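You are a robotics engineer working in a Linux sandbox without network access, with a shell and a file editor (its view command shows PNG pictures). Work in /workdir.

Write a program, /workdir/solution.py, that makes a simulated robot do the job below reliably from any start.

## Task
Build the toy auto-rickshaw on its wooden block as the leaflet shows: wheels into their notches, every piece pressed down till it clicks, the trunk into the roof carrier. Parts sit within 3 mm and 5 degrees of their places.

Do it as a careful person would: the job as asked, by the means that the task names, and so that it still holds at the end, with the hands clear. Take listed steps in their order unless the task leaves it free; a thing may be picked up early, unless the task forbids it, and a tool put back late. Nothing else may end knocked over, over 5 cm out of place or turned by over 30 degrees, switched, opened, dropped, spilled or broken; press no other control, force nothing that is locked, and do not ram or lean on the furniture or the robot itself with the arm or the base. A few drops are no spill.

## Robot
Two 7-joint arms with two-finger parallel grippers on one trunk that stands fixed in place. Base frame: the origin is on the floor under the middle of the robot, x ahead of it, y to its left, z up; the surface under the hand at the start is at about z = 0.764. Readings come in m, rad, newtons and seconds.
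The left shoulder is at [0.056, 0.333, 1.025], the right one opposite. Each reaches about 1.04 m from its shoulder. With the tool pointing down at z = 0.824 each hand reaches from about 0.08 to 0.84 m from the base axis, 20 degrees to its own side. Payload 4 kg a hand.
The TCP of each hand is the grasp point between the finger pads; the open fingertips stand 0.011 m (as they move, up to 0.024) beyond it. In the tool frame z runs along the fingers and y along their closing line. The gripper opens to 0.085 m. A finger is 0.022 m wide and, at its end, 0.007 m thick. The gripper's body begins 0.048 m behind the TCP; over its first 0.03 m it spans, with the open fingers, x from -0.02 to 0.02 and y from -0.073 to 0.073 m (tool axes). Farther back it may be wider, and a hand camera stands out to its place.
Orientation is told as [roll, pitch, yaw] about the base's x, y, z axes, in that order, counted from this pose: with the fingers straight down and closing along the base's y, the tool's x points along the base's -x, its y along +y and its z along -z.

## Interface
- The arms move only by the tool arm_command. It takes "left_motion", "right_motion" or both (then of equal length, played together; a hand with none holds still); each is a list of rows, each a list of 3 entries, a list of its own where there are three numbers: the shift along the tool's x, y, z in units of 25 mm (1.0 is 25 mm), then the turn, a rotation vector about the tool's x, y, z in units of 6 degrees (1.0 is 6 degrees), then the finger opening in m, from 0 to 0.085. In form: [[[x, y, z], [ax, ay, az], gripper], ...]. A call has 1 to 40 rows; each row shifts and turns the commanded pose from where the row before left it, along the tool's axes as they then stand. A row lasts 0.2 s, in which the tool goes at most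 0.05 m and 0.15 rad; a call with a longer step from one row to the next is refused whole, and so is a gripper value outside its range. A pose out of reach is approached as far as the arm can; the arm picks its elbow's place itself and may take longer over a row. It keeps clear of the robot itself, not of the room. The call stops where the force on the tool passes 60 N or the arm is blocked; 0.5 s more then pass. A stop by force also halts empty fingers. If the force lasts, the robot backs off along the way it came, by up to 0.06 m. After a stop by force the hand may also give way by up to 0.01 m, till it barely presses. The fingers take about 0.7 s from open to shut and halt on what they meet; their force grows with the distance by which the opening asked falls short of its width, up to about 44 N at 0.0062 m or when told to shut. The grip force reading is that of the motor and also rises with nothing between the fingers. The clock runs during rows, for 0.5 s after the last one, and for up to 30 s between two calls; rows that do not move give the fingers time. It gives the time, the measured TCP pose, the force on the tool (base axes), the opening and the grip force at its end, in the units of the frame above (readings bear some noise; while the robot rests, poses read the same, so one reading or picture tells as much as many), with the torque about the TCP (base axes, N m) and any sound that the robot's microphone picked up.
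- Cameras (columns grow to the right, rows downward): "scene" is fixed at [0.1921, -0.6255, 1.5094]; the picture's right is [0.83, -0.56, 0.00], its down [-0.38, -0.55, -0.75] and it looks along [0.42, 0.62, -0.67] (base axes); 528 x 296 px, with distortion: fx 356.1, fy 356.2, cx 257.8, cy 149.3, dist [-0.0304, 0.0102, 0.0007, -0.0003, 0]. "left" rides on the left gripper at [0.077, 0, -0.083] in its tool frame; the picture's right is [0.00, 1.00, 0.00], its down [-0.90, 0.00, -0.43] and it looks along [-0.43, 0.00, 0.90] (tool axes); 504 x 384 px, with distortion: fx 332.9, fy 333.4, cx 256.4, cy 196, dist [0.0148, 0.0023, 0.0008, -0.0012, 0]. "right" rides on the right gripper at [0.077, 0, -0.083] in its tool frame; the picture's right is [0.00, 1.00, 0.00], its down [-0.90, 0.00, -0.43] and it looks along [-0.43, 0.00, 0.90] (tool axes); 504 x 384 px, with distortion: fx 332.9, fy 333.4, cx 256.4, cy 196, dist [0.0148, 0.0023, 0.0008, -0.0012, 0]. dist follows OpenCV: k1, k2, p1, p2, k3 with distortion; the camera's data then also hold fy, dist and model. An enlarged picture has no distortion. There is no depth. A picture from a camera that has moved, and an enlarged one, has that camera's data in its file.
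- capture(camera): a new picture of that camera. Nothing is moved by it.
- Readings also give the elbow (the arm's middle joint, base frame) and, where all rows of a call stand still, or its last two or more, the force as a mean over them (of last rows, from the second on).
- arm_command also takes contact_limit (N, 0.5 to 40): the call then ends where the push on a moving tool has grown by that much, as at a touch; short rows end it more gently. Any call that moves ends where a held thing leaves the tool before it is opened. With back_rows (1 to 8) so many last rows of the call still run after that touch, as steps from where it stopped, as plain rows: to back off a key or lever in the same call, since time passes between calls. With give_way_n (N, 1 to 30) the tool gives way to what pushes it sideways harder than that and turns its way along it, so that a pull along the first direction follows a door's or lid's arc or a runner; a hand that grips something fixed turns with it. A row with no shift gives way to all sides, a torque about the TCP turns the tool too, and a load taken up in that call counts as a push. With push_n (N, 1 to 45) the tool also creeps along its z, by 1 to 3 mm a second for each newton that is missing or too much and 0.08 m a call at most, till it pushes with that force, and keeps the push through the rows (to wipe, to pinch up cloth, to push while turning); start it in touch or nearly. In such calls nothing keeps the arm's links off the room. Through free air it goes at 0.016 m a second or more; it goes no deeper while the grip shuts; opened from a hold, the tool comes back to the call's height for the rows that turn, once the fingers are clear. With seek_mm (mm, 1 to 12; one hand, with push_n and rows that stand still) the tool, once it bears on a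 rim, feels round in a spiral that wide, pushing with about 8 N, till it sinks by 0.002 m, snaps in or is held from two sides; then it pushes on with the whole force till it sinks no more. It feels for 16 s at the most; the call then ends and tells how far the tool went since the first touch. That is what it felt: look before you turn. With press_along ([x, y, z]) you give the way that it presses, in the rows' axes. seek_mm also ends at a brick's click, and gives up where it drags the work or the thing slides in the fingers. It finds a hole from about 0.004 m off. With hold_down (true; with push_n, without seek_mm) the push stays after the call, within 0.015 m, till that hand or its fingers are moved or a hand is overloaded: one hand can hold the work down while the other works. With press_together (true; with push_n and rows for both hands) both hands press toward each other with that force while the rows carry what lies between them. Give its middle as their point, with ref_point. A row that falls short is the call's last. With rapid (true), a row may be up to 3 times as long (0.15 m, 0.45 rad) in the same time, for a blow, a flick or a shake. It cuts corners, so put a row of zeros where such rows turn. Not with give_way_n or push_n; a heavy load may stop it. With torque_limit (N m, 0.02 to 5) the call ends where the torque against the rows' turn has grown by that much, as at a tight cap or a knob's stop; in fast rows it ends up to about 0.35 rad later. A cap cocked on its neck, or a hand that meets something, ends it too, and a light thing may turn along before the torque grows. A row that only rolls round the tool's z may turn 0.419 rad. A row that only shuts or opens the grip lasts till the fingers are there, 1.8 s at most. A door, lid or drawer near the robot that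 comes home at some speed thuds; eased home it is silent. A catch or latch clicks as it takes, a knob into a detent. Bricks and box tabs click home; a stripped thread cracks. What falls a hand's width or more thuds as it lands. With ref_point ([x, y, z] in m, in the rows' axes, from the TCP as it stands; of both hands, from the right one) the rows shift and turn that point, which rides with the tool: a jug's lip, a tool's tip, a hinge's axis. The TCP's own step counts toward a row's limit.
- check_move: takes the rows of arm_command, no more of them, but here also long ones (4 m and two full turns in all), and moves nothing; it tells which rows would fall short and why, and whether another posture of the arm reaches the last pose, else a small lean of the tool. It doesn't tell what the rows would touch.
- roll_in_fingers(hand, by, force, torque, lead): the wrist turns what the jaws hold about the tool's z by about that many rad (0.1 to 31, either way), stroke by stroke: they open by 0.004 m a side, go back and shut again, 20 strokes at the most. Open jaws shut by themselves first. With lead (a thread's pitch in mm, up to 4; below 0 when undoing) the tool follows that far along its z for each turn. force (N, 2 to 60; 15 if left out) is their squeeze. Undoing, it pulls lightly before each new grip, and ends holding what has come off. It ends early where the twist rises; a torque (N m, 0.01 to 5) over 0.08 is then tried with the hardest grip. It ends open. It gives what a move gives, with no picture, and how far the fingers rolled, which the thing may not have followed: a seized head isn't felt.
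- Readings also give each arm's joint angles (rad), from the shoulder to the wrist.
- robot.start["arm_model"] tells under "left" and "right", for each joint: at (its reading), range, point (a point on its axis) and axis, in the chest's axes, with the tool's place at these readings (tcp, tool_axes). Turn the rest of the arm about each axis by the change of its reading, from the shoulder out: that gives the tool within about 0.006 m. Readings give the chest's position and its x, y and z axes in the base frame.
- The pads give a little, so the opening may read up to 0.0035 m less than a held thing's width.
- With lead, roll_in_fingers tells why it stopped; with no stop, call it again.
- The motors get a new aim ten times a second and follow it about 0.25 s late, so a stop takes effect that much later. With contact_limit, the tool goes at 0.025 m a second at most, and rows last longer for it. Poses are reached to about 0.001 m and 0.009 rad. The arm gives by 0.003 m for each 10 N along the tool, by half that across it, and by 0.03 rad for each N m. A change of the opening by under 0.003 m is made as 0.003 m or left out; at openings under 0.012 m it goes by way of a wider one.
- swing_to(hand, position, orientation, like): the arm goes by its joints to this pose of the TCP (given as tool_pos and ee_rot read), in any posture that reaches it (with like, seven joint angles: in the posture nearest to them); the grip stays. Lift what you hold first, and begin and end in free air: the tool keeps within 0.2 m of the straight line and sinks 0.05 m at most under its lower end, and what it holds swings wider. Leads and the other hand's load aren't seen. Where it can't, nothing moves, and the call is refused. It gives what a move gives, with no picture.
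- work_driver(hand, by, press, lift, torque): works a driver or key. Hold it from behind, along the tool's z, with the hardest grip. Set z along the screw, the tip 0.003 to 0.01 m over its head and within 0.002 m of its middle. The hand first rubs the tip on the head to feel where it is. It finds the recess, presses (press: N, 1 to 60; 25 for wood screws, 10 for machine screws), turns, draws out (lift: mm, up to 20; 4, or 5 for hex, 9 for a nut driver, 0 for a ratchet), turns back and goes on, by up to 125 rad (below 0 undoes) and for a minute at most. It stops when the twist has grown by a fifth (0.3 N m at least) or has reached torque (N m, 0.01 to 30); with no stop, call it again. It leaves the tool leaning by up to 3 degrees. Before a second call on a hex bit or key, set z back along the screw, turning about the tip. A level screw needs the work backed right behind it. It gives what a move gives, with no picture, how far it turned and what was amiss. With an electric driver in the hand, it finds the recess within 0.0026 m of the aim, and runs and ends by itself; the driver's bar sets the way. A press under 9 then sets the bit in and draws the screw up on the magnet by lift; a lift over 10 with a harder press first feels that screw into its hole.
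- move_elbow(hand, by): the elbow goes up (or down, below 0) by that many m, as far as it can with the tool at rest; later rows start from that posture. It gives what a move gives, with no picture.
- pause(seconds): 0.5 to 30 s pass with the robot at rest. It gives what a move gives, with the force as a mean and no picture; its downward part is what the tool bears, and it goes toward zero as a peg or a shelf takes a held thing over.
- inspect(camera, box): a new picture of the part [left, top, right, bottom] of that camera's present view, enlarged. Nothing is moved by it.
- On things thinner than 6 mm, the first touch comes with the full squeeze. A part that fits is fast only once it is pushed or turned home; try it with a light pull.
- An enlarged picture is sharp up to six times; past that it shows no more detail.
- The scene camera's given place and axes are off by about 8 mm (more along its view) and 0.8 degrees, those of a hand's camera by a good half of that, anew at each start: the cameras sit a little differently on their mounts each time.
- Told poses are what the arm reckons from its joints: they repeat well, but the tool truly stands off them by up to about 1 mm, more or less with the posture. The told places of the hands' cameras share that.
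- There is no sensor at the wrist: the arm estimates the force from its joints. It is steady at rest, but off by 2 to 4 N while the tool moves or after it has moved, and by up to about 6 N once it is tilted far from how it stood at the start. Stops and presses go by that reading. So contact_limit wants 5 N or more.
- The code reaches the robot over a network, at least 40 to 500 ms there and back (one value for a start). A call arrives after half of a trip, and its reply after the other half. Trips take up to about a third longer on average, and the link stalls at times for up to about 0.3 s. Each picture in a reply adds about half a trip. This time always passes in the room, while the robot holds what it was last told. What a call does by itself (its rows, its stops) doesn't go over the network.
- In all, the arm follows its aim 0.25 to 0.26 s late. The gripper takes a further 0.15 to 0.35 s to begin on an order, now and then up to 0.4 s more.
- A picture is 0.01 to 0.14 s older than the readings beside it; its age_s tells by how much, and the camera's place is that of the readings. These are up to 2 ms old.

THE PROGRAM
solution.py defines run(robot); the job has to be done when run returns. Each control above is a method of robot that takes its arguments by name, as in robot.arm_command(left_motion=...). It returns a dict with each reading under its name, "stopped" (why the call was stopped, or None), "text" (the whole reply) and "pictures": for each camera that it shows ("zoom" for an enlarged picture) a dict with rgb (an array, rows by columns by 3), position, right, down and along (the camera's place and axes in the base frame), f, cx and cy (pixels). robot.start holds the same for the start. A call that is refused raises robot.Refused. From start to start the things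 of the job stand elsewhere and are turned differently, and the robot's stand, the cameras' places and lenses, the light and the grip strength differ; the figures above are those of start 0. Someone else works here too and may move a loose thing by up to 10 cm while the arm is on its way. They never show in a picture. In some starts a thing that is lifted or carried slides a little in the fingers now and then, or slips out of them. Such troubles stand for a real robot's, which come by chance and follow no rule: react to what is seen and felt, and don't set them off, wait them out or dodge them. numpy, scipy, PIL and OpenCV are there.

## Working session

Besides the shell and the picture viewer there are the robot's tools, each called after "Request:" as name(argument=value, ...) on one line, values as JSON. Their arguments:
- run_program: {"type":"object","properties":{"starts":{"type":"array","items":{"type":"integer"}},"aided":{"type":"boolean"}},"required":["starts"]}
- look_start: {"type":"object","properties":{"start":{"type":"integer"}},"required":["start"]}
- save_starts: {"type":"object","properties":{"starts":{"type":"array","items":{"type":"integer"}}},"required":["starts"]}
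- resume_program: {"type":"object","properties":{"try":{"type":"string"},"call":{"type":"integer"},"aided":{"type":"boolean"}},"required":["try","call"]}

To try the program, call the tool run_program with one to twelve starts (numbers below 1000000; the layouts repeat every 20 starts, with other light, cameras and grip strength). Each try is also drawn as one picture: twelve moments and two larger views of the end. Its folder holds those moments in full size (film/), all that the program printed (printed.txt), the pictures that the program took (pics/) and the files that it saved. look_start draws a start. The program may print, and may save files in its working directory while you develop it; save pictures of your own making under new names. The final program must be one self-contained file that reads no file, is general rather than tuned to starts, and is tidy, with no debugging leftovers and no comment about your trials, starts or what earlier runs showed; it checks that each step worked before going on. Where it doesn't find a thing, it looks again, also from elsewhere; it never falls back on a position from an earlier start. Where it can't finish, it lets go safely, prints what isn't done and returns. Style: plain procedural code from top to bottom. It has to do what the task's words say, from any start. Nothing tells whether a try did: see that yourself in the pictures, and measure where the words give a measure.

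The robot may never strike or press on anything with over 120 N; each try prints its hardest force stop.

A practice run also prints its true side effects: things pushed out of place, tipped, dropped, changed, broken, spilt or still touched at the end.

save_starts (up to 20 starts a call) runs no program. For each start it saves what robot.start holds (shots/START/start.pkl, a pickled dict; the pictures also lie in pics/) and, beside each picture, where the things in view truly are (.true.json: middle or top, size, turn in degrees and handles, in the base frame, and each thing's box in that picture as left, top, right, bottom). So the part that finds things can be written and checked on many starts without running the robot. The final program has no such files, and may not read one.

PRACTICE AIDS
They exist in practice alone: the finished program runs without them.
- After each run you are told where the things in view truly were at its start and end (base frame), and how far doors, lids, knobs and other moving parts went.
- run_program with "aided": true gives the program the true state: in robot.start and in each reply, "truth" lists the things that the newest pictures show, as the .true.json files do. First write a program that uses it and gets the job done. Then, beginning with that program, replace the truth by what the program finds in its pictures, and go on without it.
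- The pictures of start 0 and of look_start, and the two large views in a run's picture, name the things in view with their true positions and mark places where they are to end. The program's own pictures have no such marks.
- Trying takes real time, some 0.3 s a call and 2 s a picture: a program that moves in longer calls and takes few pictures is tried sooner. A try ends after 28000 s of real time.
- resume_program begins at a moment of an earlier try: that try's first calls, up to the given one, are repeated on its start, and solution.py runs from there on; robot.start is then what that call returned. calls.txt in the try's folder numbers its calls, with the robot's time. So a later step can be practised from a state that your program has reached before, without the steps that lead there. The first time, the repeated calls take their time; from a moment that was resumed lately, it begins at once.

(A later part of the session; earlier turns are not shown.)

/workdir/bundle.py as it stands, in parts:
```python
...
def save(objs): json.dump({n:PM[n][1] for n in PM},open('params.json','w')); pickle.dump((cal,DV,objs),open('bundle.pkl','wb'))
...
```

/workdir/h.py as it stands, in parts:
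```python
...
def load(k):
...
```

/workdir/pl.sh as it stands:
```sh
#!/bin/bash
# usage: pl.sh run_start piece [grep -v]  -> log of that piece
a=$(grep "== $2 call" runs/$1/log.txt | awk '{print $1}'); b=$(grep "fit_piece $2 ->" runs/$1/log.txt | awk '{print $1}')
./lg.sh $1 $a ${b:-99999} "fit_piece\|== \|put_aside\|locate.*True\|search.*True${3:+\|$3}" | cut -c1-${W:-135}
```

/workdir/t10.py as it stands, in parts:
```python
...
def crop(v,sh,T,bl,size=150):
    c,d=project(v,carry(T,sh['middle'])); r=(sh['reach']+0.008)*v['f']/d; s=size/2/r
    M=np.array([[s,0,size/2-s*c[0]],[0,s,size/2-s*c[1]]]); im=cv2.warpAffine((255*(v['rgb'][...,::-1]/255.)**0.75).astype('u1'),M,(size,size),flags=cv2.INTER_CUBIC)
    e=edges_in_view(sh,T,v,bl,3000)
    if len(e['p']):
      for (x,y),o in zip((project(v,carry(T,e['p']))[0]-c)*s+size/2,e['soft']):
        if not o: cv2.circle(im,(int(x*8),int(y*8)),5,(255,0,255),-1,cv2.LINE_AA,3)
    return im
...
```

```bash
cd /workdir && for d in runs/033_start*; do cmp $d/solution.py solution.py && echo same $d; done; ls runs/033_start326/film; ls runs/033_start326/pics | tail -5; awk '{print $4}' runs/033_start326/calls.txt | sort | uniq -c; grep -n "print(" solution.py
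```

```text
same runs/033_start320
same runs/033_start321
same runs/033_start322
same runs/033_start323
same runs/033_start325
same runs/033_start326
same runs/033_start327
same runs/033_start328
same runs/033_start329
same runs/033_start330
same runs/033_start332
same runs/033_start336
00_0s.png
01_49s.png
02_95s.png
03_178s.png
04_255s.png
05_365s.png
06_566s.png
07_780s.png
08_1015s.png
09_1189s.png
10_1389s.png
11_1582s.png
794_zoom.png
795_zoom.json
795_zoom.png
796_zoom.json
796_zoom.png
    435 arm_command
    306 inspect
2640:    print("Not fitted: " + ", ".join(missing) if missing else "The rickshaw is built.")
```

View /workdir/runs/033_start326/film.png

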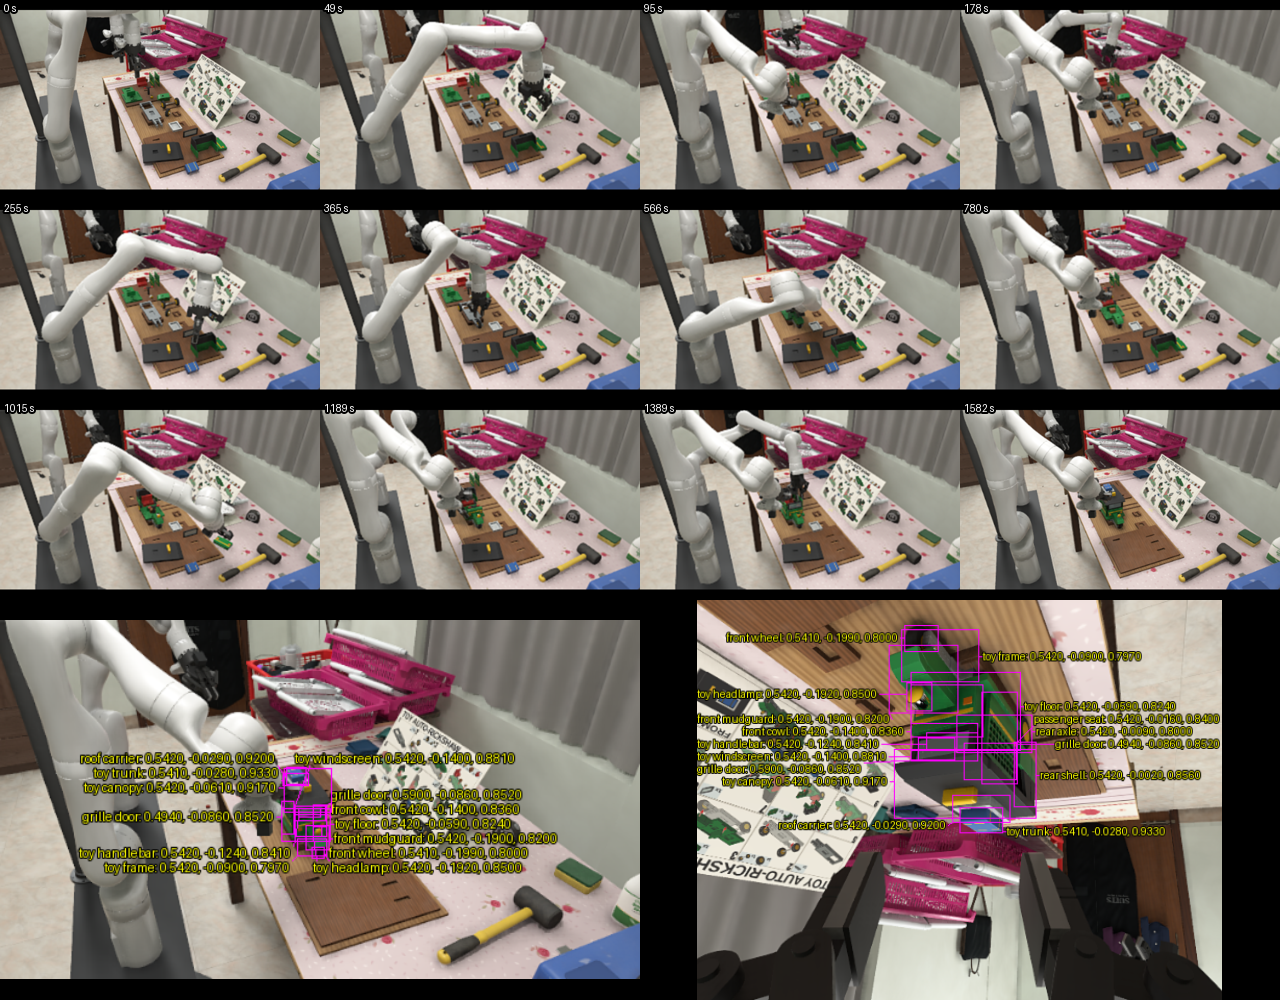

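```bash
cd /workdir && python - <<'PY'
import glob,json,numpy as np
from PIL import Image, ImageDraw
fs=sorted(glob.glob('runs/033_start326/pics/*.json'))
print(len(fs)); print(open(fs[-1]).read()[:600])
P=np.array([0.542,-0.085,0.84])
out=[]
for f in fs:
    d=json.load(open(f))
    try:
        p=np.array(d['position']);r=np.array(d['right']);dn=np.array(d['down']);a=np.array(d['along'])
    except Exception as e:
        continue
    v=P-p; z=v@a
    if z<0.05: continue
    u=d['cx']+d['f']*(v@r)/z; w=d['cy']+d['f']*(v@dn)/z
    im=Image.open(f[:-5]+'.png')
    if 60<u<im.width-60 and 60<w<im.height-60 and z<0.4: out.append((f,u,w,d['f']/z))
print(len(out))
sel=[o for o in out if int(o[0].split('/')[-1][:3])>380]
sel=sel[::max(1,len(sel)//20)][:20]
M=Image.new('RGB',(5*300,4*300))
for i,(f,u,w,s) in enumerate(sel):
    im=Image.open(f[:-5]+'.png').convert('RGB'); h=0.09*s
    c=im.crop((int(u-h),int(w-h),int(u+h),int(w+h))).resize((300,300))
    ImageDraw.Draw(c).text((3,3),f.split('/')[-1],fill='yellow')
    M.paste(c,((i%5)*300,(i//5)*300))
M.save('seat326.png')
PY
```

```text
309
{"position": [0.3381, 0.4306, 1.0727], "right": [0.9078, 0.4004, -0.1241], "down": [0.1943, -0.1396, 0.9709], "along": [0.3715, -0.9057, -0.2046], "f": 1995.1, "cx": 182.4, "cy": 334.8, "age_s": 0.046}
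88
```

View /workdir/seat326.png

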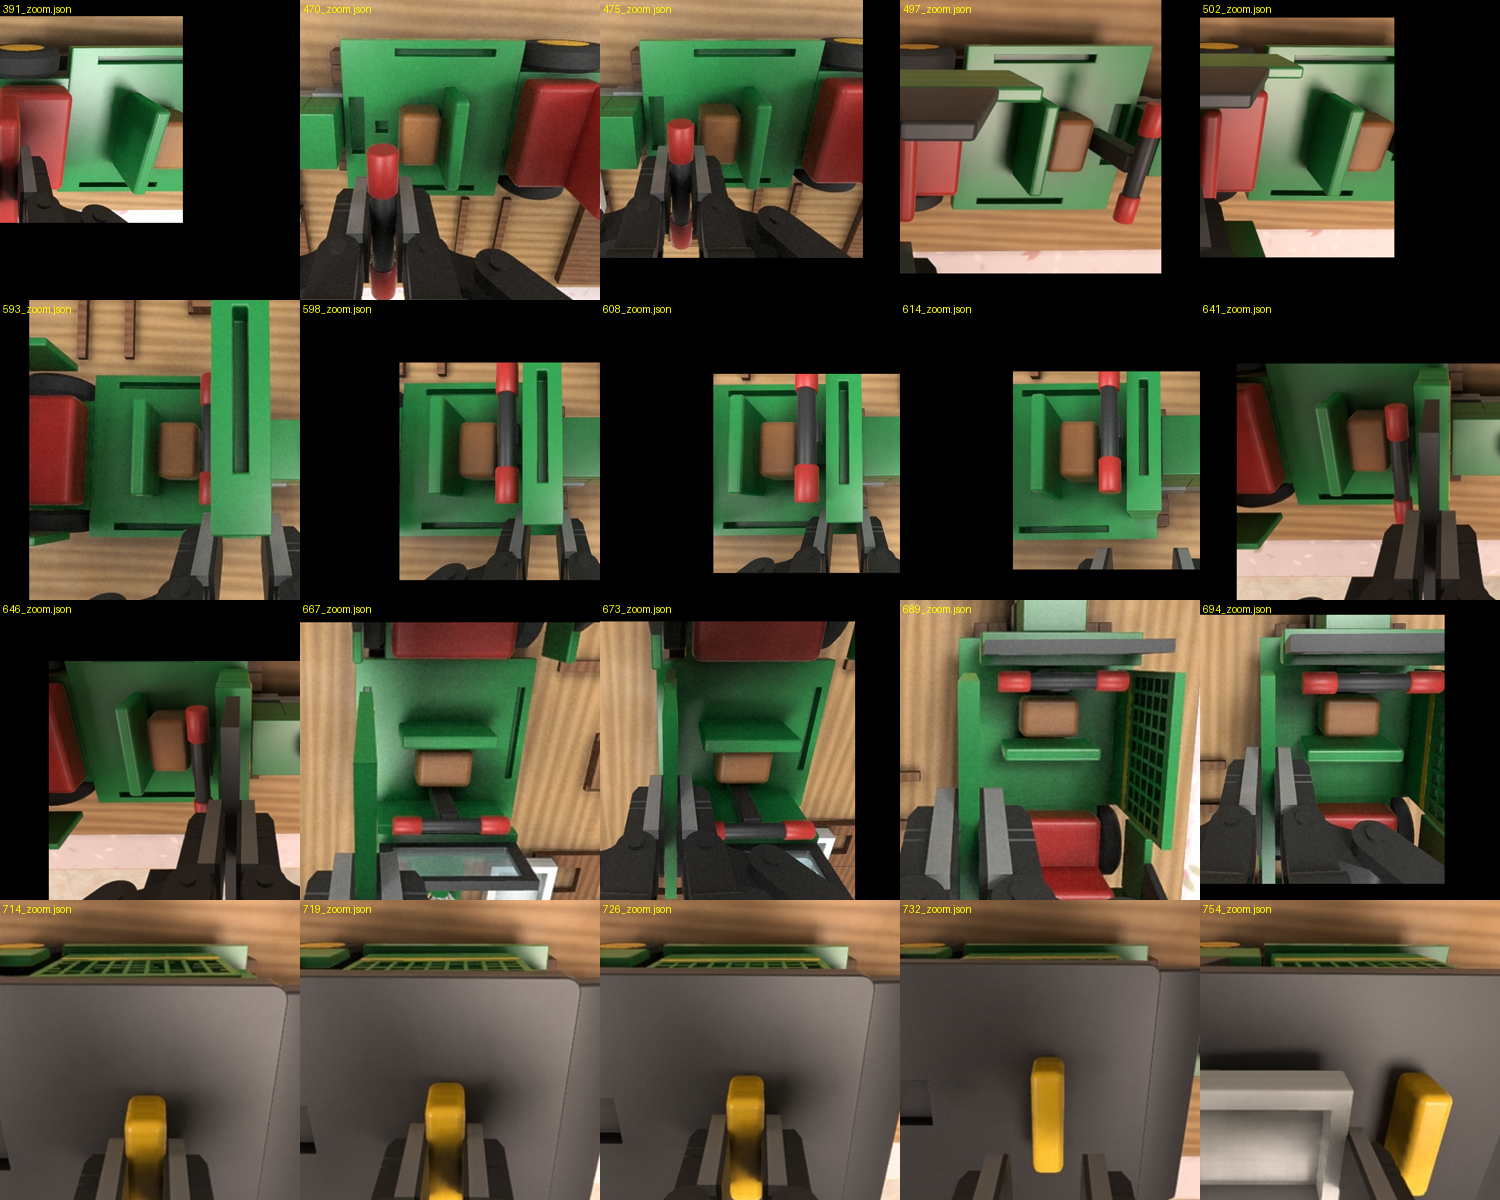

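```bash
cd /workdir && cat src/m_run.py; grep -n "^def " src/j_survey.py src/l_work.py src/l_sight.py src/k_grasp.py src/e_cam.py
```

```text
# ---------------------------------------------------------------- the job

STEPS = [("rear axle", "front wheel"), ("floor", "mudguard"), ("driver seat", "passenger seat", "headlamp"),
         ("handlebar",), ("rear shell", "cowl"), ("windscreen",), ("right door", "left door"), ("canopy",),
         ("roof carrier", "trunk")]


def build(job):
    if not any(get_bearings(job) for _ in range(3)):
        return
    for name in KIT:
        if name not in job["poses"]:
            locate(job, name, job["survey"])
    for name in itertools.chain(*STEPS):
        if not fit_piece(job, name):
            return


def run(robot):
    job = start_job(robot)
    build(job)
    if giver := giver_of(job):
        put_aside(job, giver)
    for hand in HANDS:
        park(job, hand)
    missing = [name for name in KIT if name not in job["fitted"]]
    print("Not fitted: " + ", ".join(missing) if missing else "The rickshaw is built.")
src/j_survey.py:3:def slanted(azimuth, tilt):
src/j_survey.py:8:def levelled(T):
src/j_survey.py:12:def stiffness_of(shift, lift, tilt, spin):
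src/j_survey.py:17:def find_frame(job):
src/j_survey.py:30:def survey(job, hand):
src/j_survey.py:42:def frame_pictures(job, hand):
src/j_survey.py:52:def leaflet_picture(job, hand):
src/j_survey.py:60:def find_leaflet(job, views):
src/j_survey.py:85:def get_bearings(job):
src/j_survey.py:123:def nearer_hands(place):
src/j_survey.py:127:def close_pictures(job, hand, name, centre, count=3):
src/j_survey.py:150:def study(job, name, centre):
src/j_survey.py:169:def locate(job, name, views, centres=None):
src/j_survey.py:182:def landing(job, name, point):
src/j_survey.py:190:def search_vehicle(job, name, near):
src/j_survey.py:203:def look_around(job, centre):
src/j_survey.py:215:def recheck(job, views):
src/j_survey.py:226:def search(job, name):
src/j_survey.py:241:def recover(job, name):
src/l_work.py:8:def lower(job, hand, depth, force, stride=1.5 * MM):
src/l_work.py:13:def ease_off(job, hand, free):
src/l_work.py:21:def push_down(job, hand, free, force, lowest):
src/l_work.py:32:def let_go(job, hand, opening):
src/l_work.py:39:def pick_up(job, name, plan):
src/l_work.py:70:def shove(job, name):
src/l_work.py:87:def make_room(job, name):
src/l_work.py:100:def bring_over(job, hand, end):
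src/l_work.py:112:def come_down(job, hand, goal, height):
src/l_work.py:119:def hold_out(job, name, plan):
src/l_work.py:126:def set_down(job, name, plan):
src/l_work.py:141:def nearly_home(job, name, T):
src/l_work.py:150:def line_up(job, hand, home, hop):
src/l_work.py:160:def feel_down(job, hand, name, goal):
src/l_work.py:177:def insert(job, name, plan):
src/l_work.py:202:def over_socket(name, points):
src/l_work.py:209:def press_poses(job, name, hands, room):
src/l_work.py:234:def touch_top(job, name, hands=HANDS, room=lambda tools: 0):
src/l_work.py:253:def press_home(job, name):
src/l_work.py:276:def put_aside(job, hand):
src/l_work.py:292:def make_fast(job, hand, name):
src/l_work.py:315:def carry_out(job, name, plan):
src/l_work.py:330:def fit_piece(job, name):
src/l_sight.py:3:def step_grid(first, second, axis, reach, pitch=1.2 * MM, count=10):
src/l_sight.py:9:def likeliest_step(job, name, T, views, steps, pivot, pitch):
src/l_sight.py:41:def follow(job, name, T, views, freedom, pivot, stiffness, pitch=1.2 * MM, count=10):
src/l_sight.py:54:def borne_out(score, expected, found):
src/l_sight.py:59:def picture_of(job, hand, name, T):
src/l_sight.py:63:def track(job, hand, name):
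src/l_sight.py:75:def see_vehicle(job, hand, view, freedom, stiffness):
src/l_sight.py:85:def both_views(job, hand, name, T):
src/l_sight.py:103:def share_in_sight(job, name, T, view):
src/l_sight.py:108:def check_grip(job, hand):
src/l_sight.py:127:def check_roll(job, hand):
src/l_sight.py:138:def inspect_piece(job, hand, name):
src/k_grasp.py:8:def grasps_of(name):
src/k_grasp.py:39:def rests_of(name):
src/k_grasp.py:59:def lean_cost(tools):
src/k_grasp.py:64:def hand_corners(tools, widths):
src/k_grasp.py:73:def like_shunned(job, hand, tools):
src/k_grasp.py:79:def reach_cost(job, hand, tools, widths, rise=0.02):
src/k_grasp.py:100:def cheapest(bounds, extra):
src/k_grasp.py:113:def finger_room(piece_at, tool, width, things):
src/k_grasp.py:133:def free_spots(job, name, foot):
src/k_grasp.py:153:def upright(name, T):
src/k_grasp.py:158:def giver_of(job):
src/k_grasp.py:163:def giving_hand(tool, width):
src/k_grasp.py:169:def leanings(job, name, T):
src/k_grasp.py:177:def plan_move(job, name):
src/k_grasp.py:189:def shortlist(grasps, costs, tightness):
src/k_grasp.py:200:def plan_handover(job, name, start):
src/k_grasp.py:243:def plan_from(job, name, start):
src/k_grasp.py:326:def pick_cost(job, name, T):
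src/k_grasp.py:334:def shove_stroke(job, name, contact, direction):
src/k_grasp.py:354:def plan_shove(job, name):
src/e_cam.py:3:def camera_pose(picture):
src/e_cam.py:8:def steady_tool(arm, told):
src/e_cam.py:13:def place_view(arm, view, others=()):
src/e_cam.py:22:def take_picture(job, hand, points=None, margin=0.01):
src/e_cam.py:37:def enlarge(job, hand, corners):
src/e_cam.py:48:def match_told_poses(arm):
src/e_cam.py:57:def viewpoints(job, hand, target, sight, distance):
src/e_cam.py:69:def go_to_viewpoint(job, hand, target, sight, distance):
```

```bash
cd /workdir && sed -n 120,270p src/j_survey.py; sed -n 36,70p src/l_work.py; sed -n 270,370p src/l_work.py; sed -n 1,50p src/e_cam.py
```

```text
    return True


def nearer_hands(place):
    return sorted(HANDS, key=lambda hand: np.linalg.norm(place - shoulder(hand)))


def close_pictures(job, hand, name, centre, count=3):
    """Enlarged pictures of the room round the centre, from sides that lie well apart and have a free view."""
    set_opening(job, hand, WIDEST)
    radius, things = job["shapes"][name]["reach"] + 0.012, known_things(job, [name])
    points = centre + sphere_points(40) * radius * [0.5, 0.5, 0.1]
    distance = 0.2 + radius
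    sights = np.array([-EZ] + [slanted(azimuth, tilt) for azimuth in range(0, 360, 30) for tilt in (25, 45)])
    merit = []
    for sight in sights:
        strain = viewpoints(job, hand, centre, sight, distance)[2]
        eye = rigid(rotation(turn_between(EZ, sight)), centre - sight * distance)
        free = in_sight(dict(job[hand]["lens"], T=eye), points, things).mean()
        merit.append(2 * free - 0.3 * strain.min() if len(strain) else -np.inf)
    merit, views, apart = np.array(merit), [], np.full(len(sights), 1.0)
    while len(views) < count and merit.max() > 0.6:
        k = (merit + apart).argmax()
        merit[k] = -np.inf
        if go_to_viewpoint(job, hand, centre, sights[k], distance):
            views.append(take_picture(job, hand, centre + sphere_points(40) * radius, 0))
            apart = np.minimum(apart, np.linalg.norm(sights - sights[k], axis=1))
    return views


def study(job, name, centre):
    """Looks closely at a place where the piece may lie, and once more if it lies off that place.

    Tells whether the piece is there, and notes its pose."""
    score = 0
    for _ in range(2):
        takes = (close_pictures(job, hand, name, centre) for hand in nearer_hands(centre))
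        views = next((views for views in takes if len(views) > 1), None)
        if views is None:
            break
        score, T = fit_anywise(job, name, centre, views, 10)
        aim, centre = centre, carry(T, job["shapes"][name]["middle"])
        if score < 0.3 or np.linalg.norm(centre - aim) < 0.015:
            break
    if score > 0.38:
        job["poses"][name] = T
    return score > 0.38


def locate(job, name, views, centres=None):
    """Searches the views for the piece, by its colours or at the given centres, and checks the likeliest places."""
    job["poses"].pop(name, None)
    guesses = []
    for centre in colour_spots(job, name, views)[:4] if centres is None else centres:
        if showing := views_of(job, name, centre, views):
            guesses.append(fit_anywise(job, name, centre, showing, 4))
            if guesses[-1][0] > 0.55:
                break
    guesses.sort(key=score_of, reverse=True)
    return any(study(job, name, carry(T, job["shapes"][name]["middle"])) for score, T in guesses[:3] if score > 0.25)


def landing(job, name, point):
    """Where the piece's middle would come to rest if it fell straight down from the point."""
    reach = job["shapes"][name]["reach"]
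    tops = np.vstack([carry(T, shape["skin"]["p"]) for shape, T in known_things(job, [name])])
    under = (np.linalg.norm(tops[:, :2] - point[:2], axis=1) < 0.3 * reach) & (tops[:, 2] < point[2])
    return np.r_[point[:2], min(point[2], tops[under, 2].max(initial=job["table"]) + 0.5 * reach)]


def search_vehicle(job, name, near):
    """Looks for a piece that has fallen onto or into the vehicle, beginning near a point."""
    frame, step = job["poses"]["frame"], max(20, 0.7 * job["shapes"][name]["reach"] / MM)
    hand, views = nearer_hands(frame[:3, 3])[0], []
    set_opening(job, hand, WIDEST)
    for azimuth, tilt in ((0, 0), (0, 40), (90, 30), (-90, 30), (180, 20)):
        if go_to_viewpoint(job, hand, frame[:3, 3] + EZ * 0.04, slanted(azimuth, tilt), 0.32):
            views.append(take_picture(job, hand))
    grid = np.array(list(itertools.product(np.arange(-125, 125, step), np.arange(-50, 70, step), (60, 160)))) * MM
    centres = np.unique(np.round([landing(job, name, point) for point in carry(frame, grid)], 3), axis=0)
    return locate(job, name, views, centres[np.argsort(np.linalg.norm(centres - near, axis=1))])


def look_around(job, centre):
    """Wide pictures from three sides of the place where a piece was last seen."""
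    hand, views = nearer_hands(centre)[0], []
    target = np.r_[centre[:2], job["table"]]
    outward = np.degrees(np.arctan2(*(target - shoulder(hand))[1::-1]))
    set_opening(job, hand, WIDEST)
    for azimuth, tilt in ((-60, 25), (0, 12), (60, 25), (0, 35)):
        if len(views) < 3 and go_to_viewpoint(job, hand, target, slanted(outward + azimuth, tilt), 0.36):
            views.append(take_picture(job, hand))
    return views


def recheck(job, views):
    """Forgets the loose pieces that the views should show but don't, for a falling piece may have knocked them away."""
    for name in loose_pieces(job):
        shape, T, others = job["shapes"][name], job["poses"][name], known_things(job, [name])
        skins = [visible_skin(shape, carry(inverse(T), view["T"][:3, 3]), 60)[0] for view in views]
        showing = [view for view, skin in zip(views, skins) if in_sight(view, carry(T, skin), others).mean() > 0.7]
        found = refine_pose(shape, T, showing, others, (3, 2, 1.5, 1), stiffness_of(2, 0.3, 0.2, 1))
        if showing and judge(job, name, found, showing) < 0.3:
            forget(job, name, T)


def search(job, name):
    """Looks for a lost piece under where it was last seen, round there, all over the table and on the vehicle."""
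    last = landing(job, name, job["last_seen"].get(name, (job["poses"]["board"] @ KIT[name]["pocket"])[:3, 3]))
    views = look_around(job, last)
    recheck(job, views)
    if study(job, name, last) or locate(job, name, views):
        return True
    views = []
    for hand in HANDS:
        set_opening(job, hand, WIDEST)
        views += survey(job, hand) + leaflet_picture(job, hand)
    recheck(job, views)
    return locate(job, name, views) or search_vehicle(job, name, last)


def recover(job, name):
    """Searches for the piece and for the others that turn out to have moved; tells whether the piece was found."""
    known = list(job["poses"])
    for _ in range(2):
        if name not in job["poses"]:
            search(job, name)
        for other in [other for other in known if other not in job["poses"]]:
            known.remove(other)
            search(job, other)
    return name in job["poses"]
    move(job, hand, [arm["tool"] @ offset(0, 0, -STAND_OFF)], 0.012, rest=2)


def pick_up(job, name, plan):
    """Takes the piece, from where it lies or from the other hand, and lifts it; tells whether the hand holds it."""
    hand, arm, planned, giver = plan["hand"], job[plan["hand"]], job["poses"][name], giver_of(job)
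    set_opening(job, hand, plan["come"])
    if not travel(job, hand, planned @ plan["lean"] @ plan["grasp"] @ offset(0, 0, -STAND_OFF), rest=2):
        return False
    if not track(job, hand, name):
        return False
    T = job["poses"][name]
    goal = T @ plan["lean"] @ plan["grasp"]
    gap = hand_clearance(goal, plan["come"], obstacles(job, [name]), MM)
    if distance_between(T, planned) > 0.012 or gap < 0.3 * MM:
        return False
    move(job, hand, [goal @ offset(0, 0, 10 - STAND_OFF), goal], 0.005, rest=2, contact_limit=10)
    arm["held_width"] = plan["width"]
    miss = inverse(arm["tool"]) @ goal
    if np.linalg.norm(miss[:3, 3]) < 0.003:
        set_opening(job, hand, 0)
    forget(job, name, T)
    if arm["opening"] or not still_held(arm):
        let_go(job, hand, plan["come"])
        return False
    arm["holds"] = name
    arm["grip"] = rigid(rotation(rotation_vector(miss[:3, :3]) * EY), miss[:3, 3] * [1, 0, 1]) @ inverse(plan["grasp"])
    if giver:
        let_go(job, giver, min(WIDEST, job[giver]["width"] + 10))
    else:
        move(job, hand, [shifted(arm["tool"], EZ * 0.018)], 0.005, rest=1)
    return True


def shove(job, name):
        job[used]["stays"] = False
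    if hand and holder:
        park(job, holder)
    return hand


def put_aside(job, hand):
    """Frees the hand: a piece that it still holds is lowered onto a free part of the board."""
    arm, name = job[hand], job[hand]["holds"]
    shape, T = job["shapes"][name], arm["tool"] @ arm["grip"]
    job["poses"].pop(name, None)
    if arm["width"] > 0.8:
        bottom = carry(T, shape["hull"])[:, 2].min()
        base = np.r_[carry(T, shape["middle"])[:2], bottom]
        for spot in free_spots(job, name, min(shape["reach"], 0.04)):
            if bring_over(job, hand, shifted(T, spot - base)):
                lower(job, hand, 0.13, 6, 3 * MM)
                break
    forget(job, name, arm["tool"] @ arm["grip"])
    let_go(job, hand, min(WIDEST, max(arm["width"], arm["held_width"]) + 12))


def make_fast(job, hand, name):
    """Checks the piece that was let go at its place and presses it till it clicks; tells whether it is home."""
    home = inverse(job["poses"]["frame"]) @ job["poses"][name]
    seated = job["clicked"]
    for presses_left in (2, 1, 0):
        if seated or hand is None:
            break
        if not inspect_piece(job, hand, name) or not nearly_home(job, name, job["poses"][name]):
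            break
        if not KIT[name]["clicks"]:
            return True
        if presses_left:
            hand = press_home(job, name)
            seated = job["clicked"]
        else:
            seated = distance_between(job["poses"][name], job["poses"]["frame"] @ home) < MM
    if seated:
        job["poses"][name] = job["poses"]["frame"] @ home
    else:
        forget(job, name, job["poses"][name])
    return seated


def carry_out(job, name, plan):
    """Makes the planned move; tells whether the piece is home. Tool poses at which it fails are shunned."""
    hand, start = plan["hand"], job["poses"][name] @ plan["lean"]
    job["clicked"] = False
    if not pick_up(job, name, plan):
        job[hand]["shunned"].append(start @ plan["grasp"])
    elif not dict(place=insert, stop=set_down, handover=hold_out)[plan["kind"]](job, name, plan):
        if still_held(job[hand]):
            job[hand]["shunned"].append(plan["end"] @ plan["grasp"])
        put_aside(job, hand)
    elif plan["kind"] == "place":
        return make_fast(job, hand, name)
    return False


def fit_piece(job, name):
    """Brings the piece to its place, finding it anew as often as it gets away; tells whether it sits there.

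    A piece that no hand can take or push may have been mistaken, so its search then begins afresh."""
    for hand in HANDS:
        job[hand]["shunned"] = []
    for _ in range(24):
        if giver := giver_of(job):
            park(job, OTHER[giver])
            job["poses"].pop(name, None)
            if not still_held(job[giver]) or not check_grip(job, giver):
                put_aside(job, giver)
                continue
            job["poses"][name] = job[giver]["tool"] @ job[giver]["grip"]
        elif not recover(job, name):
            return False
        plan = plan_move(job, name)
        if plan is None and giver:
            put_aside(job, giver)
        elif plan is None:
            if not shove(job, name) and not make_room(job, name):
                forget(job, name, job["poses"]["board"] @ KIT[name]["pocket"])
        elif carry_out(job, name, plan):
            job["fitted"].append(name)
            job["shapes"]["vehicle"] = vehicle_shape(fast_pieces(job))
            return True
    return False
# ---------------------------------------------------------------- the hand cameras

def camera_pose(picture):
    axes = Rotation.from_matrix(np.array([picture["right"], picture["down"], picture["along"]]).T)
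    return rigid(axes.as_matrix(), picture["position"])


def steady_tool(arm, told):
    """The tool's pose as the camera's told pose gives it, which is steadier than the reading."""
    return shifted(told, -arm["told_offset"]) @ inverse(arm["told_mount"])


def place_view(arm, view, others=()):
    """Gives the view its camera's pose and what is in its way: its own fingers and other (shape, pose) things."""
    tool = steady_tool(arm, view["told"])
    view["T"] = tool @ arm["mount"]
    fingers = finger_shape(round(view["width"])), tool
    view["blockers"] = [(dict(shape, shrink=-MM), T) for shape, T in [fingers, *others]]
    view["free"] = cv2.erode(1 - silhouette(view, view["blockers"]), np.ones((7, 7)))


def take_picture(job, hand, points=None, margin=0.01):
    """A picture of the camera's whole view, or enlarged to show the points with a margin round them."""
    arm = job[hand]
    lens = arm["lens"]
    corners = np.array([[0, 0], lens["size"]])
    if points is not None:
        pixels, depth = project(dict(lens, T=arm["tool"] @ arm["mount"]), points)
        low, high = np.clip([pixels.min(0), pixels.max(0)], *corners)
        share = ((high - low + 2 * margin * lens["f"] / depth.mean()) / lens["size"]).max()
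        half = lens["size"] * np.clip(share, 1 / 6, 1) / 2
        middle = np.clip((low + high) / 2, half, lens["size"] - half)
        corners = np.array([middle - half, middle + half])
    return enlarge(job, hand, corners)


def enlarge(job, hand, corners):
    arm = job[hand]
    picture = job["robot"].inspect(camera=hand, box=np.round(corners).astype(int).ravel().tolist())["pictures"]["zoom"]
    told = camera_pose(picture)
    arm["pairs"].append((arm["reading"], told))
    view = dict(make_view(picture), hand=hand, told=told, width=arm["width"])
    arm["tool"] = steady_tool(arm, told)
    place_view(arm, view, hand_things(job, OTHER[hand])[:2])
    return view


def match_told_poses(arm):
    """Finds how the camera's told pose follows from the tool's reading: by its mount and a small fixed shift."""
    mounts = np.array([inverse(tool) @ told for tool, told in arm["pairs"]])
```

```bash
cd /workdir && cat > t62.py <<'PY'
import glob,json,sys,numpy as np
from PIL import Image
for d in sorted(glob.glob('runs/%s_start*'%sys.argv[1])):
    fs=sorted(glob.glob(d+'/pics/*_zoom.json'),key=lambda f:int(f.split('/')[-1].split('_')[0]))
    wide=[]
    for k,f in enumerate(fs):
        j=json.load(open(f)); w=Image.open(f[:-5]+'.png').width
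        if j['f']/w<0.70: wide.append((k,int(f.split('/')[-1].split('_')[0])))
    groups=[]
    for k,n in wide:
        if groups and k-groups[-1][-1][0]==1: groups[-1].append((k,n))
        else: groups.append([(k,n)])
    print(d,len(fs),[(g[0][1],len(g)) for g in groups])
PY
python t62.py 033; python t62.py 029; ls runs/029_start*/ | head -12; cat dl.sh
```

```text
runs/033_start320 261 [(5, 1), (21, 5), (48, 5), (181, 1), (183, 1), (187, 1), (189, 1), (208, 1), (214, 1), (221, 1), (227, 1), (271, 1), (276, 1), (373, 1), (379, 1), (458, 1), (482, 1), (491, 1), (552, 1), (575, 1), (582, 1), (603, 1), (605, 1), (608, 1), (610, 1), (616, 1), (618, 1), (622, 1), (642, 1), (647, 1), (675, 1), (681, 1)]
runs/033_start321 280 [(5, 1), (20, 5), (45, 5), (115, 1), (121, 1), (146, 1), (153, 1), (172, 1), (174, 1), (178, 1), (180, 1), (199, 1), (204, 1), (211, 1), (217, 1), (242, 1), (266, 1), (279, 1), (285, 1), (415, 1), (420, 1), (504, 1), (513, 1), (520, 1), (577, 1), (586, 1), (594, 1), (601, 1), (607, 1), (629, 1), (632, 1), (634, 1), (653, 1), (655, 1), (658, 1), (660, 1), (665, 1), (667, 1), (693, 1), (698, 1), (727, 1), (733, 1)]
runs/033_start322 235 [(4, 1), (19, 5), (45, 5), (93, 1), (98, 1), (105, 1), (127, 1), (133, 1), (152, 1), (154, 1), (157, 1), (159, 1), (243, 1), (249, 1), (347, 1), (352, 1), (414, 1), (423, 1), (486, 1), (505, 1), (510, 1), (536, 1), (542, 1), (573, 1), (578, 1)]
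runs/033_start323 286 [(4, 1), (20, 5), (46, 5), (163, 1), (170, 1), (175, 1), (181, 1), (201, 1), (203, 1), (206, 1), (208, 1), (291, 1), (370, 1), (388, 1), (393, 1), (400, 1), (436, 1), (441, 1), (534, 1), (557, 1), (567, 1), (622, 1), (627, 1), (649, 1), (671, 1), (673, 1), (676, 1), (678, 1), (684, 1), (686, 1), (710, 1), (715, 1), (743, 1), (749, 1)]
runs/033_start325 251 [(4, 1), (19, 5), (46, 5), (101, 1), (107, 1), (113, 1), (144, 1), (164, 1), (166, 1), (169, 1), (171, 1), (189, 1), (194, 1), (201, 1), (234, 1), (239, 1), (254, 1), (260, 1), (340, 1), (371, 1), (376, 1), (429, 1), (450, 1), (459, 1), (519, 1), (524, 1), (547, 1), (567, 1), (572, 1), (580, 1)]
runs/033_start326 306 [(4, 1), (19, 5), (46, 5), (158, 1), (165, 1), (185, 1), (187, 1), (190, 1), (192, 1), (217, 1), (223, 1), (278, 1), (286, 1), (294, 1), (309, 1), (317, 1), (325, 1), (339, 1), (345, 1), (426, 1), (431, 1), (438, 1), (470, 1), (475, 1), (530, 3), (557, 1), (573, 1), (596, 1), (606, 1), (612, 1), (671, 1), (687, 1), (692, 1), (712, 1), (714, 1), (717, 1), (719, 1), (724, 1), (726, 1), (730, 1), (749, 1), (754, 1), (781, 1), (787, 1)]
runs/033_start327 268 [(4, 1), (19, 5), (45, 5), (96, 3), (160, 1), (167, 1), (186, 1), (188, 1), (192, 1), (194, 1), (279, 1), (381, 1), (386, 1), (468, 1), (478, 1), (484, 1), (538, 3), (577, 1), (582, 1), (605, 1), (625, 1), (627, 1), (630, 1), (632, 1), (638, 1), (640, 1), (663, 1), (668, 1), (695, 1), (701, 1)]
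runs/033_start328 281 [(4, 1), (19, 5), (46, 5), (130, 1), (197, 1), (199, 1), (202, 1), (204, 1), (228, 1), (235, 1), (290, 1), (389, 1), (394, 1), (478, 1), (487, 1), (493, 1), (544, 1), (550, 1), (558, 1), (566, 1), (575, 1), (580, 1), (588, 1), (597, 1), (616, 1), (622, 1), (641, 1), (643, 1), (646, 1), (648, 1), (655, 1), (657, 1), (661, 1), (681, 1), (687, 1)]
runs/033_start329 246 [(5, 1), (20, 5), (46, 5), (170, 1), (172, 1), (175, 1), (177, 1), (218, 1), (224, 1), (255, 1), (270, 1), (275, 1), (375, 1), (380, 1), (438, 1), (447, 1), (453, 1), (502, 1), (507, 1), (524, 1), (529, 1), (549, 1), (551, 1), (554, 1), (556, 1), (562, 1), (564, 1), (585, 1), (590, 1), (624, 1)]
runs/033_start330 259 [(4, 1), (19, 5), (45, 5), (164, 1), (166, 1), (169, 1), (171, 1), (194, 1), (201, 1), (234, 1), (239, 1), (256, 1), (263, 1), (367, 1), (372, 1), (466, 1), (490, 1), (499, 1), (564, 1), (587, 1), (609, 1), (611, 1), (614, 1), (616, 1), (622, 1), (624, 1), (648, 1), (653, 1), (688, 1)]
runs/033_start332 256 [(6, 1), (21, 5), (48, 5), (115, 1), (167, 1), (169, 1), (172, 1), (174, 1), (192, 1), (197, 1), (239, 1), (244, 1), (293, 1), (298, 1), (306, 1), (337, 1), (343, 1), (367, 1), (372, 1), (396, 1), (415, 1), (420, 1), (429, 1), (465, 1), (490, 1), (508, 1), (513, 1), (533, 1), (535, 1), (538, 1), (540, 1), (545, 1), (547, 1), (552, 1), (575, 3), (600, 1), (605, 1), (626, 1), (631, 1), (638, 1), (645, 1), (651, 1)]
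runs/033_start336 261 [(4, 1), (19, 5), (42, 5), (130, 3), (152, 1), (157, 1), (164, 1), (185, 1), (192, 1), (210, 1), (212, 2), (216, 1), (233, 1), (238, 1), (245, 1), (251, 1), (293, 1), (298, 1), (358, 1), (365, 1), (399, 1), (404, 1), (485, 1), (494, 1), (500, 1), (559, 1), (567, 1), (575, 1), (596, 1), (617, 1), (619, 1), (622, 1), (624, 1), (629, 1), (631, 1), (687, 1), (693, 1)]
runs/029_start260 258 [(5, 1), (22, 5), (49, 5), (182, 1), (184, 1), (187, 1), (189, 1), (207, 1), (212, 1), (220, 1), (226, 1), (272, 1), (277, 1), (377, 1), (382, 1), (436, 1), (449, 1), (471, 1), (481, 1), (541, 1), (557, 1), (562, 1), (569, 1), (590, 1), (592, 1), (595, 1), (597, 1), (602, 1), (604, 1), (608, 1), (631, 1), (636, 1), (668, 1)]
runs/029_start261 258 [(4, 1), (19, 5), (44, 5), (110, 1), (117, 1), (167, 1), (169, 1), (172, 1), (174, 1), (239, 3), (265, 1), (289, 1), (393, 1), (398, 1), (482, 1), (491, 1), (497, 1), (553, 1), (571, 1), (576, 1), (596, 1), (598, 1), (601, 1), (603, 1), (609, 1), (611, 1)]
runs/029_start265 275 [(5, 1), (20, 5), (47, 5), (101, 1), (107, 1), (111, 1), (113, 1), (160, 1), (162, 1), (165, 1), (167, 1), (192, 1), (199, 1), (233, 1), (238, 1), (263, 1), (305, 1), (310, 1), (318, 1), (324, 1), (352, 1), (357, 1), (408, 1), (429, 1), (438, 1), (493, 1), (498, 1), (521, 1), (543, 1), (545, 1), (548, 1), (550, 1), (557, 1), (559, 1), (590, 1), (598, 1), (606, 1), (622, 1), (629, 1)]
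runs/029_start266 262 [(4, 1), (19, 5), (46, 5), (184, 1), (186, 1), (189, 1), (191, 1), (218, 1), (224, 1), (255, 1), (273, 1), (278, 1), (332, 1), (337, 1), (344, 1), (378, 1), (383, 1), (435, 3), (470, 1), (492, 1), (504, 1), (563, 1), (568, 1), (592, 1), (613, 1), (615, 1), (619, 1), (621, 1), (626, 1), (628, 1), (658, 1), (685, 1), (692, 1)]
runs/029_start272 293 [(4, 1), (19, 5), (46, 5), (139, 1), (145, 1), (165, 1), (168, 1), (171, 1), (173, 1), (243, 1), (341, 1), (346, 1), (447, 1), (457, 1), (519, 3), (574, 3), (588, 15), (636, 3), (655, 3), (667, 3), (680, 3), (692, 3), (705, 3), (717, 3), (729, 3), (742, 3), (754, 3), (773, 3)]
runs/029_start273 226 [(5, 1), (18, 5), (44, 5), (84, 1), (89, 1), (96, 1), (118, 1), (125, 1), (143, 1), (145, 1), (149, 1), (151, 1), (170, 1), (175, 1), (184, 1), (216, 1), (221, 1), (274, 1), (279, 1), (288, 1), (323, 1), (328, 1), (351, 1), (357, 1), (383, 1), (385, 1), (388, 1), (390, 1), (399, 1), (401, 1), (405, 1), (434, 1), (439, 1), (466, 1), (489, 1), (512, 1), (514, 1), (517, 1), (519, 1), (526, 1), (528, 1), (532, 1), (582, 1), (587, 1), (593, 1), (599, 1)]
runs/029_start274 301 [(4, 1), (19, 5), (46, 5), (97, 1), (109, 1), (160, 1), (162, 1), (165, 1), (167, 1), (190, 1), (198, 1), (231, 1), (253, 1), (307, 1), (312, 1), (319, 1), (326, 1), (355, 1), (360, 1), (418, 1), (429, 1), (435, 1), (492, 1), (513, 1), (533, 1), (535, 1), (543, 3), (562, 1), (564, 1), (567, 1), (569, 1), (573, 1), (575, 1), (609, 3), (634, 10), (676, 3), (694, 1), (696, 1), (699, 1), (701, 1), (707, 1), (709, 1), (762, 1), (767, 1), (773, 1)]
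runs/029_start275 276 [(4, 1), (19, 5), (45, 5), (109, 1), (114, 1), (118, 1), (120, 1), (168, 1), (170, 1), (173, 1), (175, 1), (200, 1), (207, 1), (239, 1), (256, 1), (262, 1), (316, 1), (321, 1), (328, 1), (364, 1), (369, 1), (394, 1), (399, 1), (462, 1), (471, 1), (532, 1), (554, 1), (579, 3), (606, 3), (625, 1), (627, 1), (630, 1), (632, 1), (638, 1), (640, 1), (645, 1), (666, 1), (671, 1), (680, 1), (688, 1), (717, 1), (723, 1)]
runs/029_start276 247 [(4, 1), (19, 5), (44, 5), (167, 1), (169, 1), (172, 1), (174, 1), (255, 1), (260, 1), (319, 1), (326, 1), (361, 1), (366, 1), (444, 1), (447, 1), (449, 1), (456, 1), (462, 1), (510, 1), (515, 1), (537, 1), (560, 1), (562, 1), (565, 1), (567, 1), (573, 1), (575, 1), (633, 1), (639, 1)]
runs/029_start277 237 [(4, 1), (19, 5), (44, 5), (92, 1), (98, 1), (104, 1), (154, 1), (156, 1), (159, 1), (161, 1), (228, 1), (233, 1), (364, 1), (369, 1), (393, 1), (398, 1), (426, 1), (437, 1), (443, 1), (474, 1), (496, 1), (501, 1), (526, 1), (548, 1), (550, 1), (553, 1), (555, 1), (560, 1), (562, 1), (630, 1)]
runs/029_start278 238 [(5, 1), (20, 5), (47, 5), (104, 1), (156, 1), (158, 1), (162, 1), (164, 1), (181, 1), (187, 1), (194, 1), (231, 1), (236, 1), (252, 1), (258, 1), (358, 1), (363, 1), (423, 1), (432, 1), (438, 1), (497, 1), (515, 1), (520, 1), (542, 1), (544, 1), (547, 1), (549, 1), (556, 1), (558, 1)]
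runs/029_start279 257 [(5, 1), (20, 5), (47, 5), (95, 1), (101, 1), (108, 1), (155, 1), (157, 1), (160, 1), (162, 1), (184, 3), (263, 1), (317, 1), (322, 1), (329, 1), (363, 1), (368, 1), (447, 1), (470, 1), (479, 1), (486, 1), (538, 1), (556, 1), (562, 1), (582, 1), (584, 1), (588, 1), (590, 1), (596, 1), (598, 1), (602, 1), (620, 1), (625, 1), (633, 1)]
runs/029_start260/:
base.pkl
calls.txt
ck_canopy.pkl
ck_cowl.pkl
ck_driver_seat.pkl
ck_floor.pkl
ck_front_wheel.pkl
ck_handlebar.pkl
ck_headlamp.pkl
ck_left_door.pkl
ck_mudguard.pkl
#!/bin/bash
# dl.sh run_start piece -> brief log of a piece
W=${W:-140} ./pl.sh $1 "$2" "check_grip\|lower\|push_down\| ! \|set_opening\|pick_up.*True\|insert.*True\|track\|hold_out.*True\|set_down.*True" | sed "s/ $2//"
```

```bash
cd /workdir && cat > t63.py <<'PY'
import glob,sys
from PIL import Image, ImageDraw
def sheet(ev,out):
    W,H=250,190
    M=Image.new('RGB',(6*W,2*len(ev)*H))
    for r,(s,n) in enumerate(ev):
        fs=sorted(glob.glob('runs/033_start%d/pics/*_zoom.png'%s),key=lambda f:int(f.split('/')[-1].split('_')[0]))
        ns=[int(f.split('/')[-1].split('_')[0]) for f in fs]; k=ns.index(n)
        for i,j in enumerate(range(k-6,k+6)):
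            c=Image.open(fs[j]).convert('RGB').resize((W,H),Image.LANCZOS)
            ImageDraw.Draw(c).text((3,3),'%d:%d'%(s,ns[j]),fill='yellow')
            M.paste(c,((i%6)*W,(2*r+i//6)*H))
    M.save(out)
sheet([(326,530),(327,96),(327,538)],'lost_a.png'); sheet([(332,575),(336,130)],'lost_b.png')
PY
python t63.py
```

```text
(no output)
```

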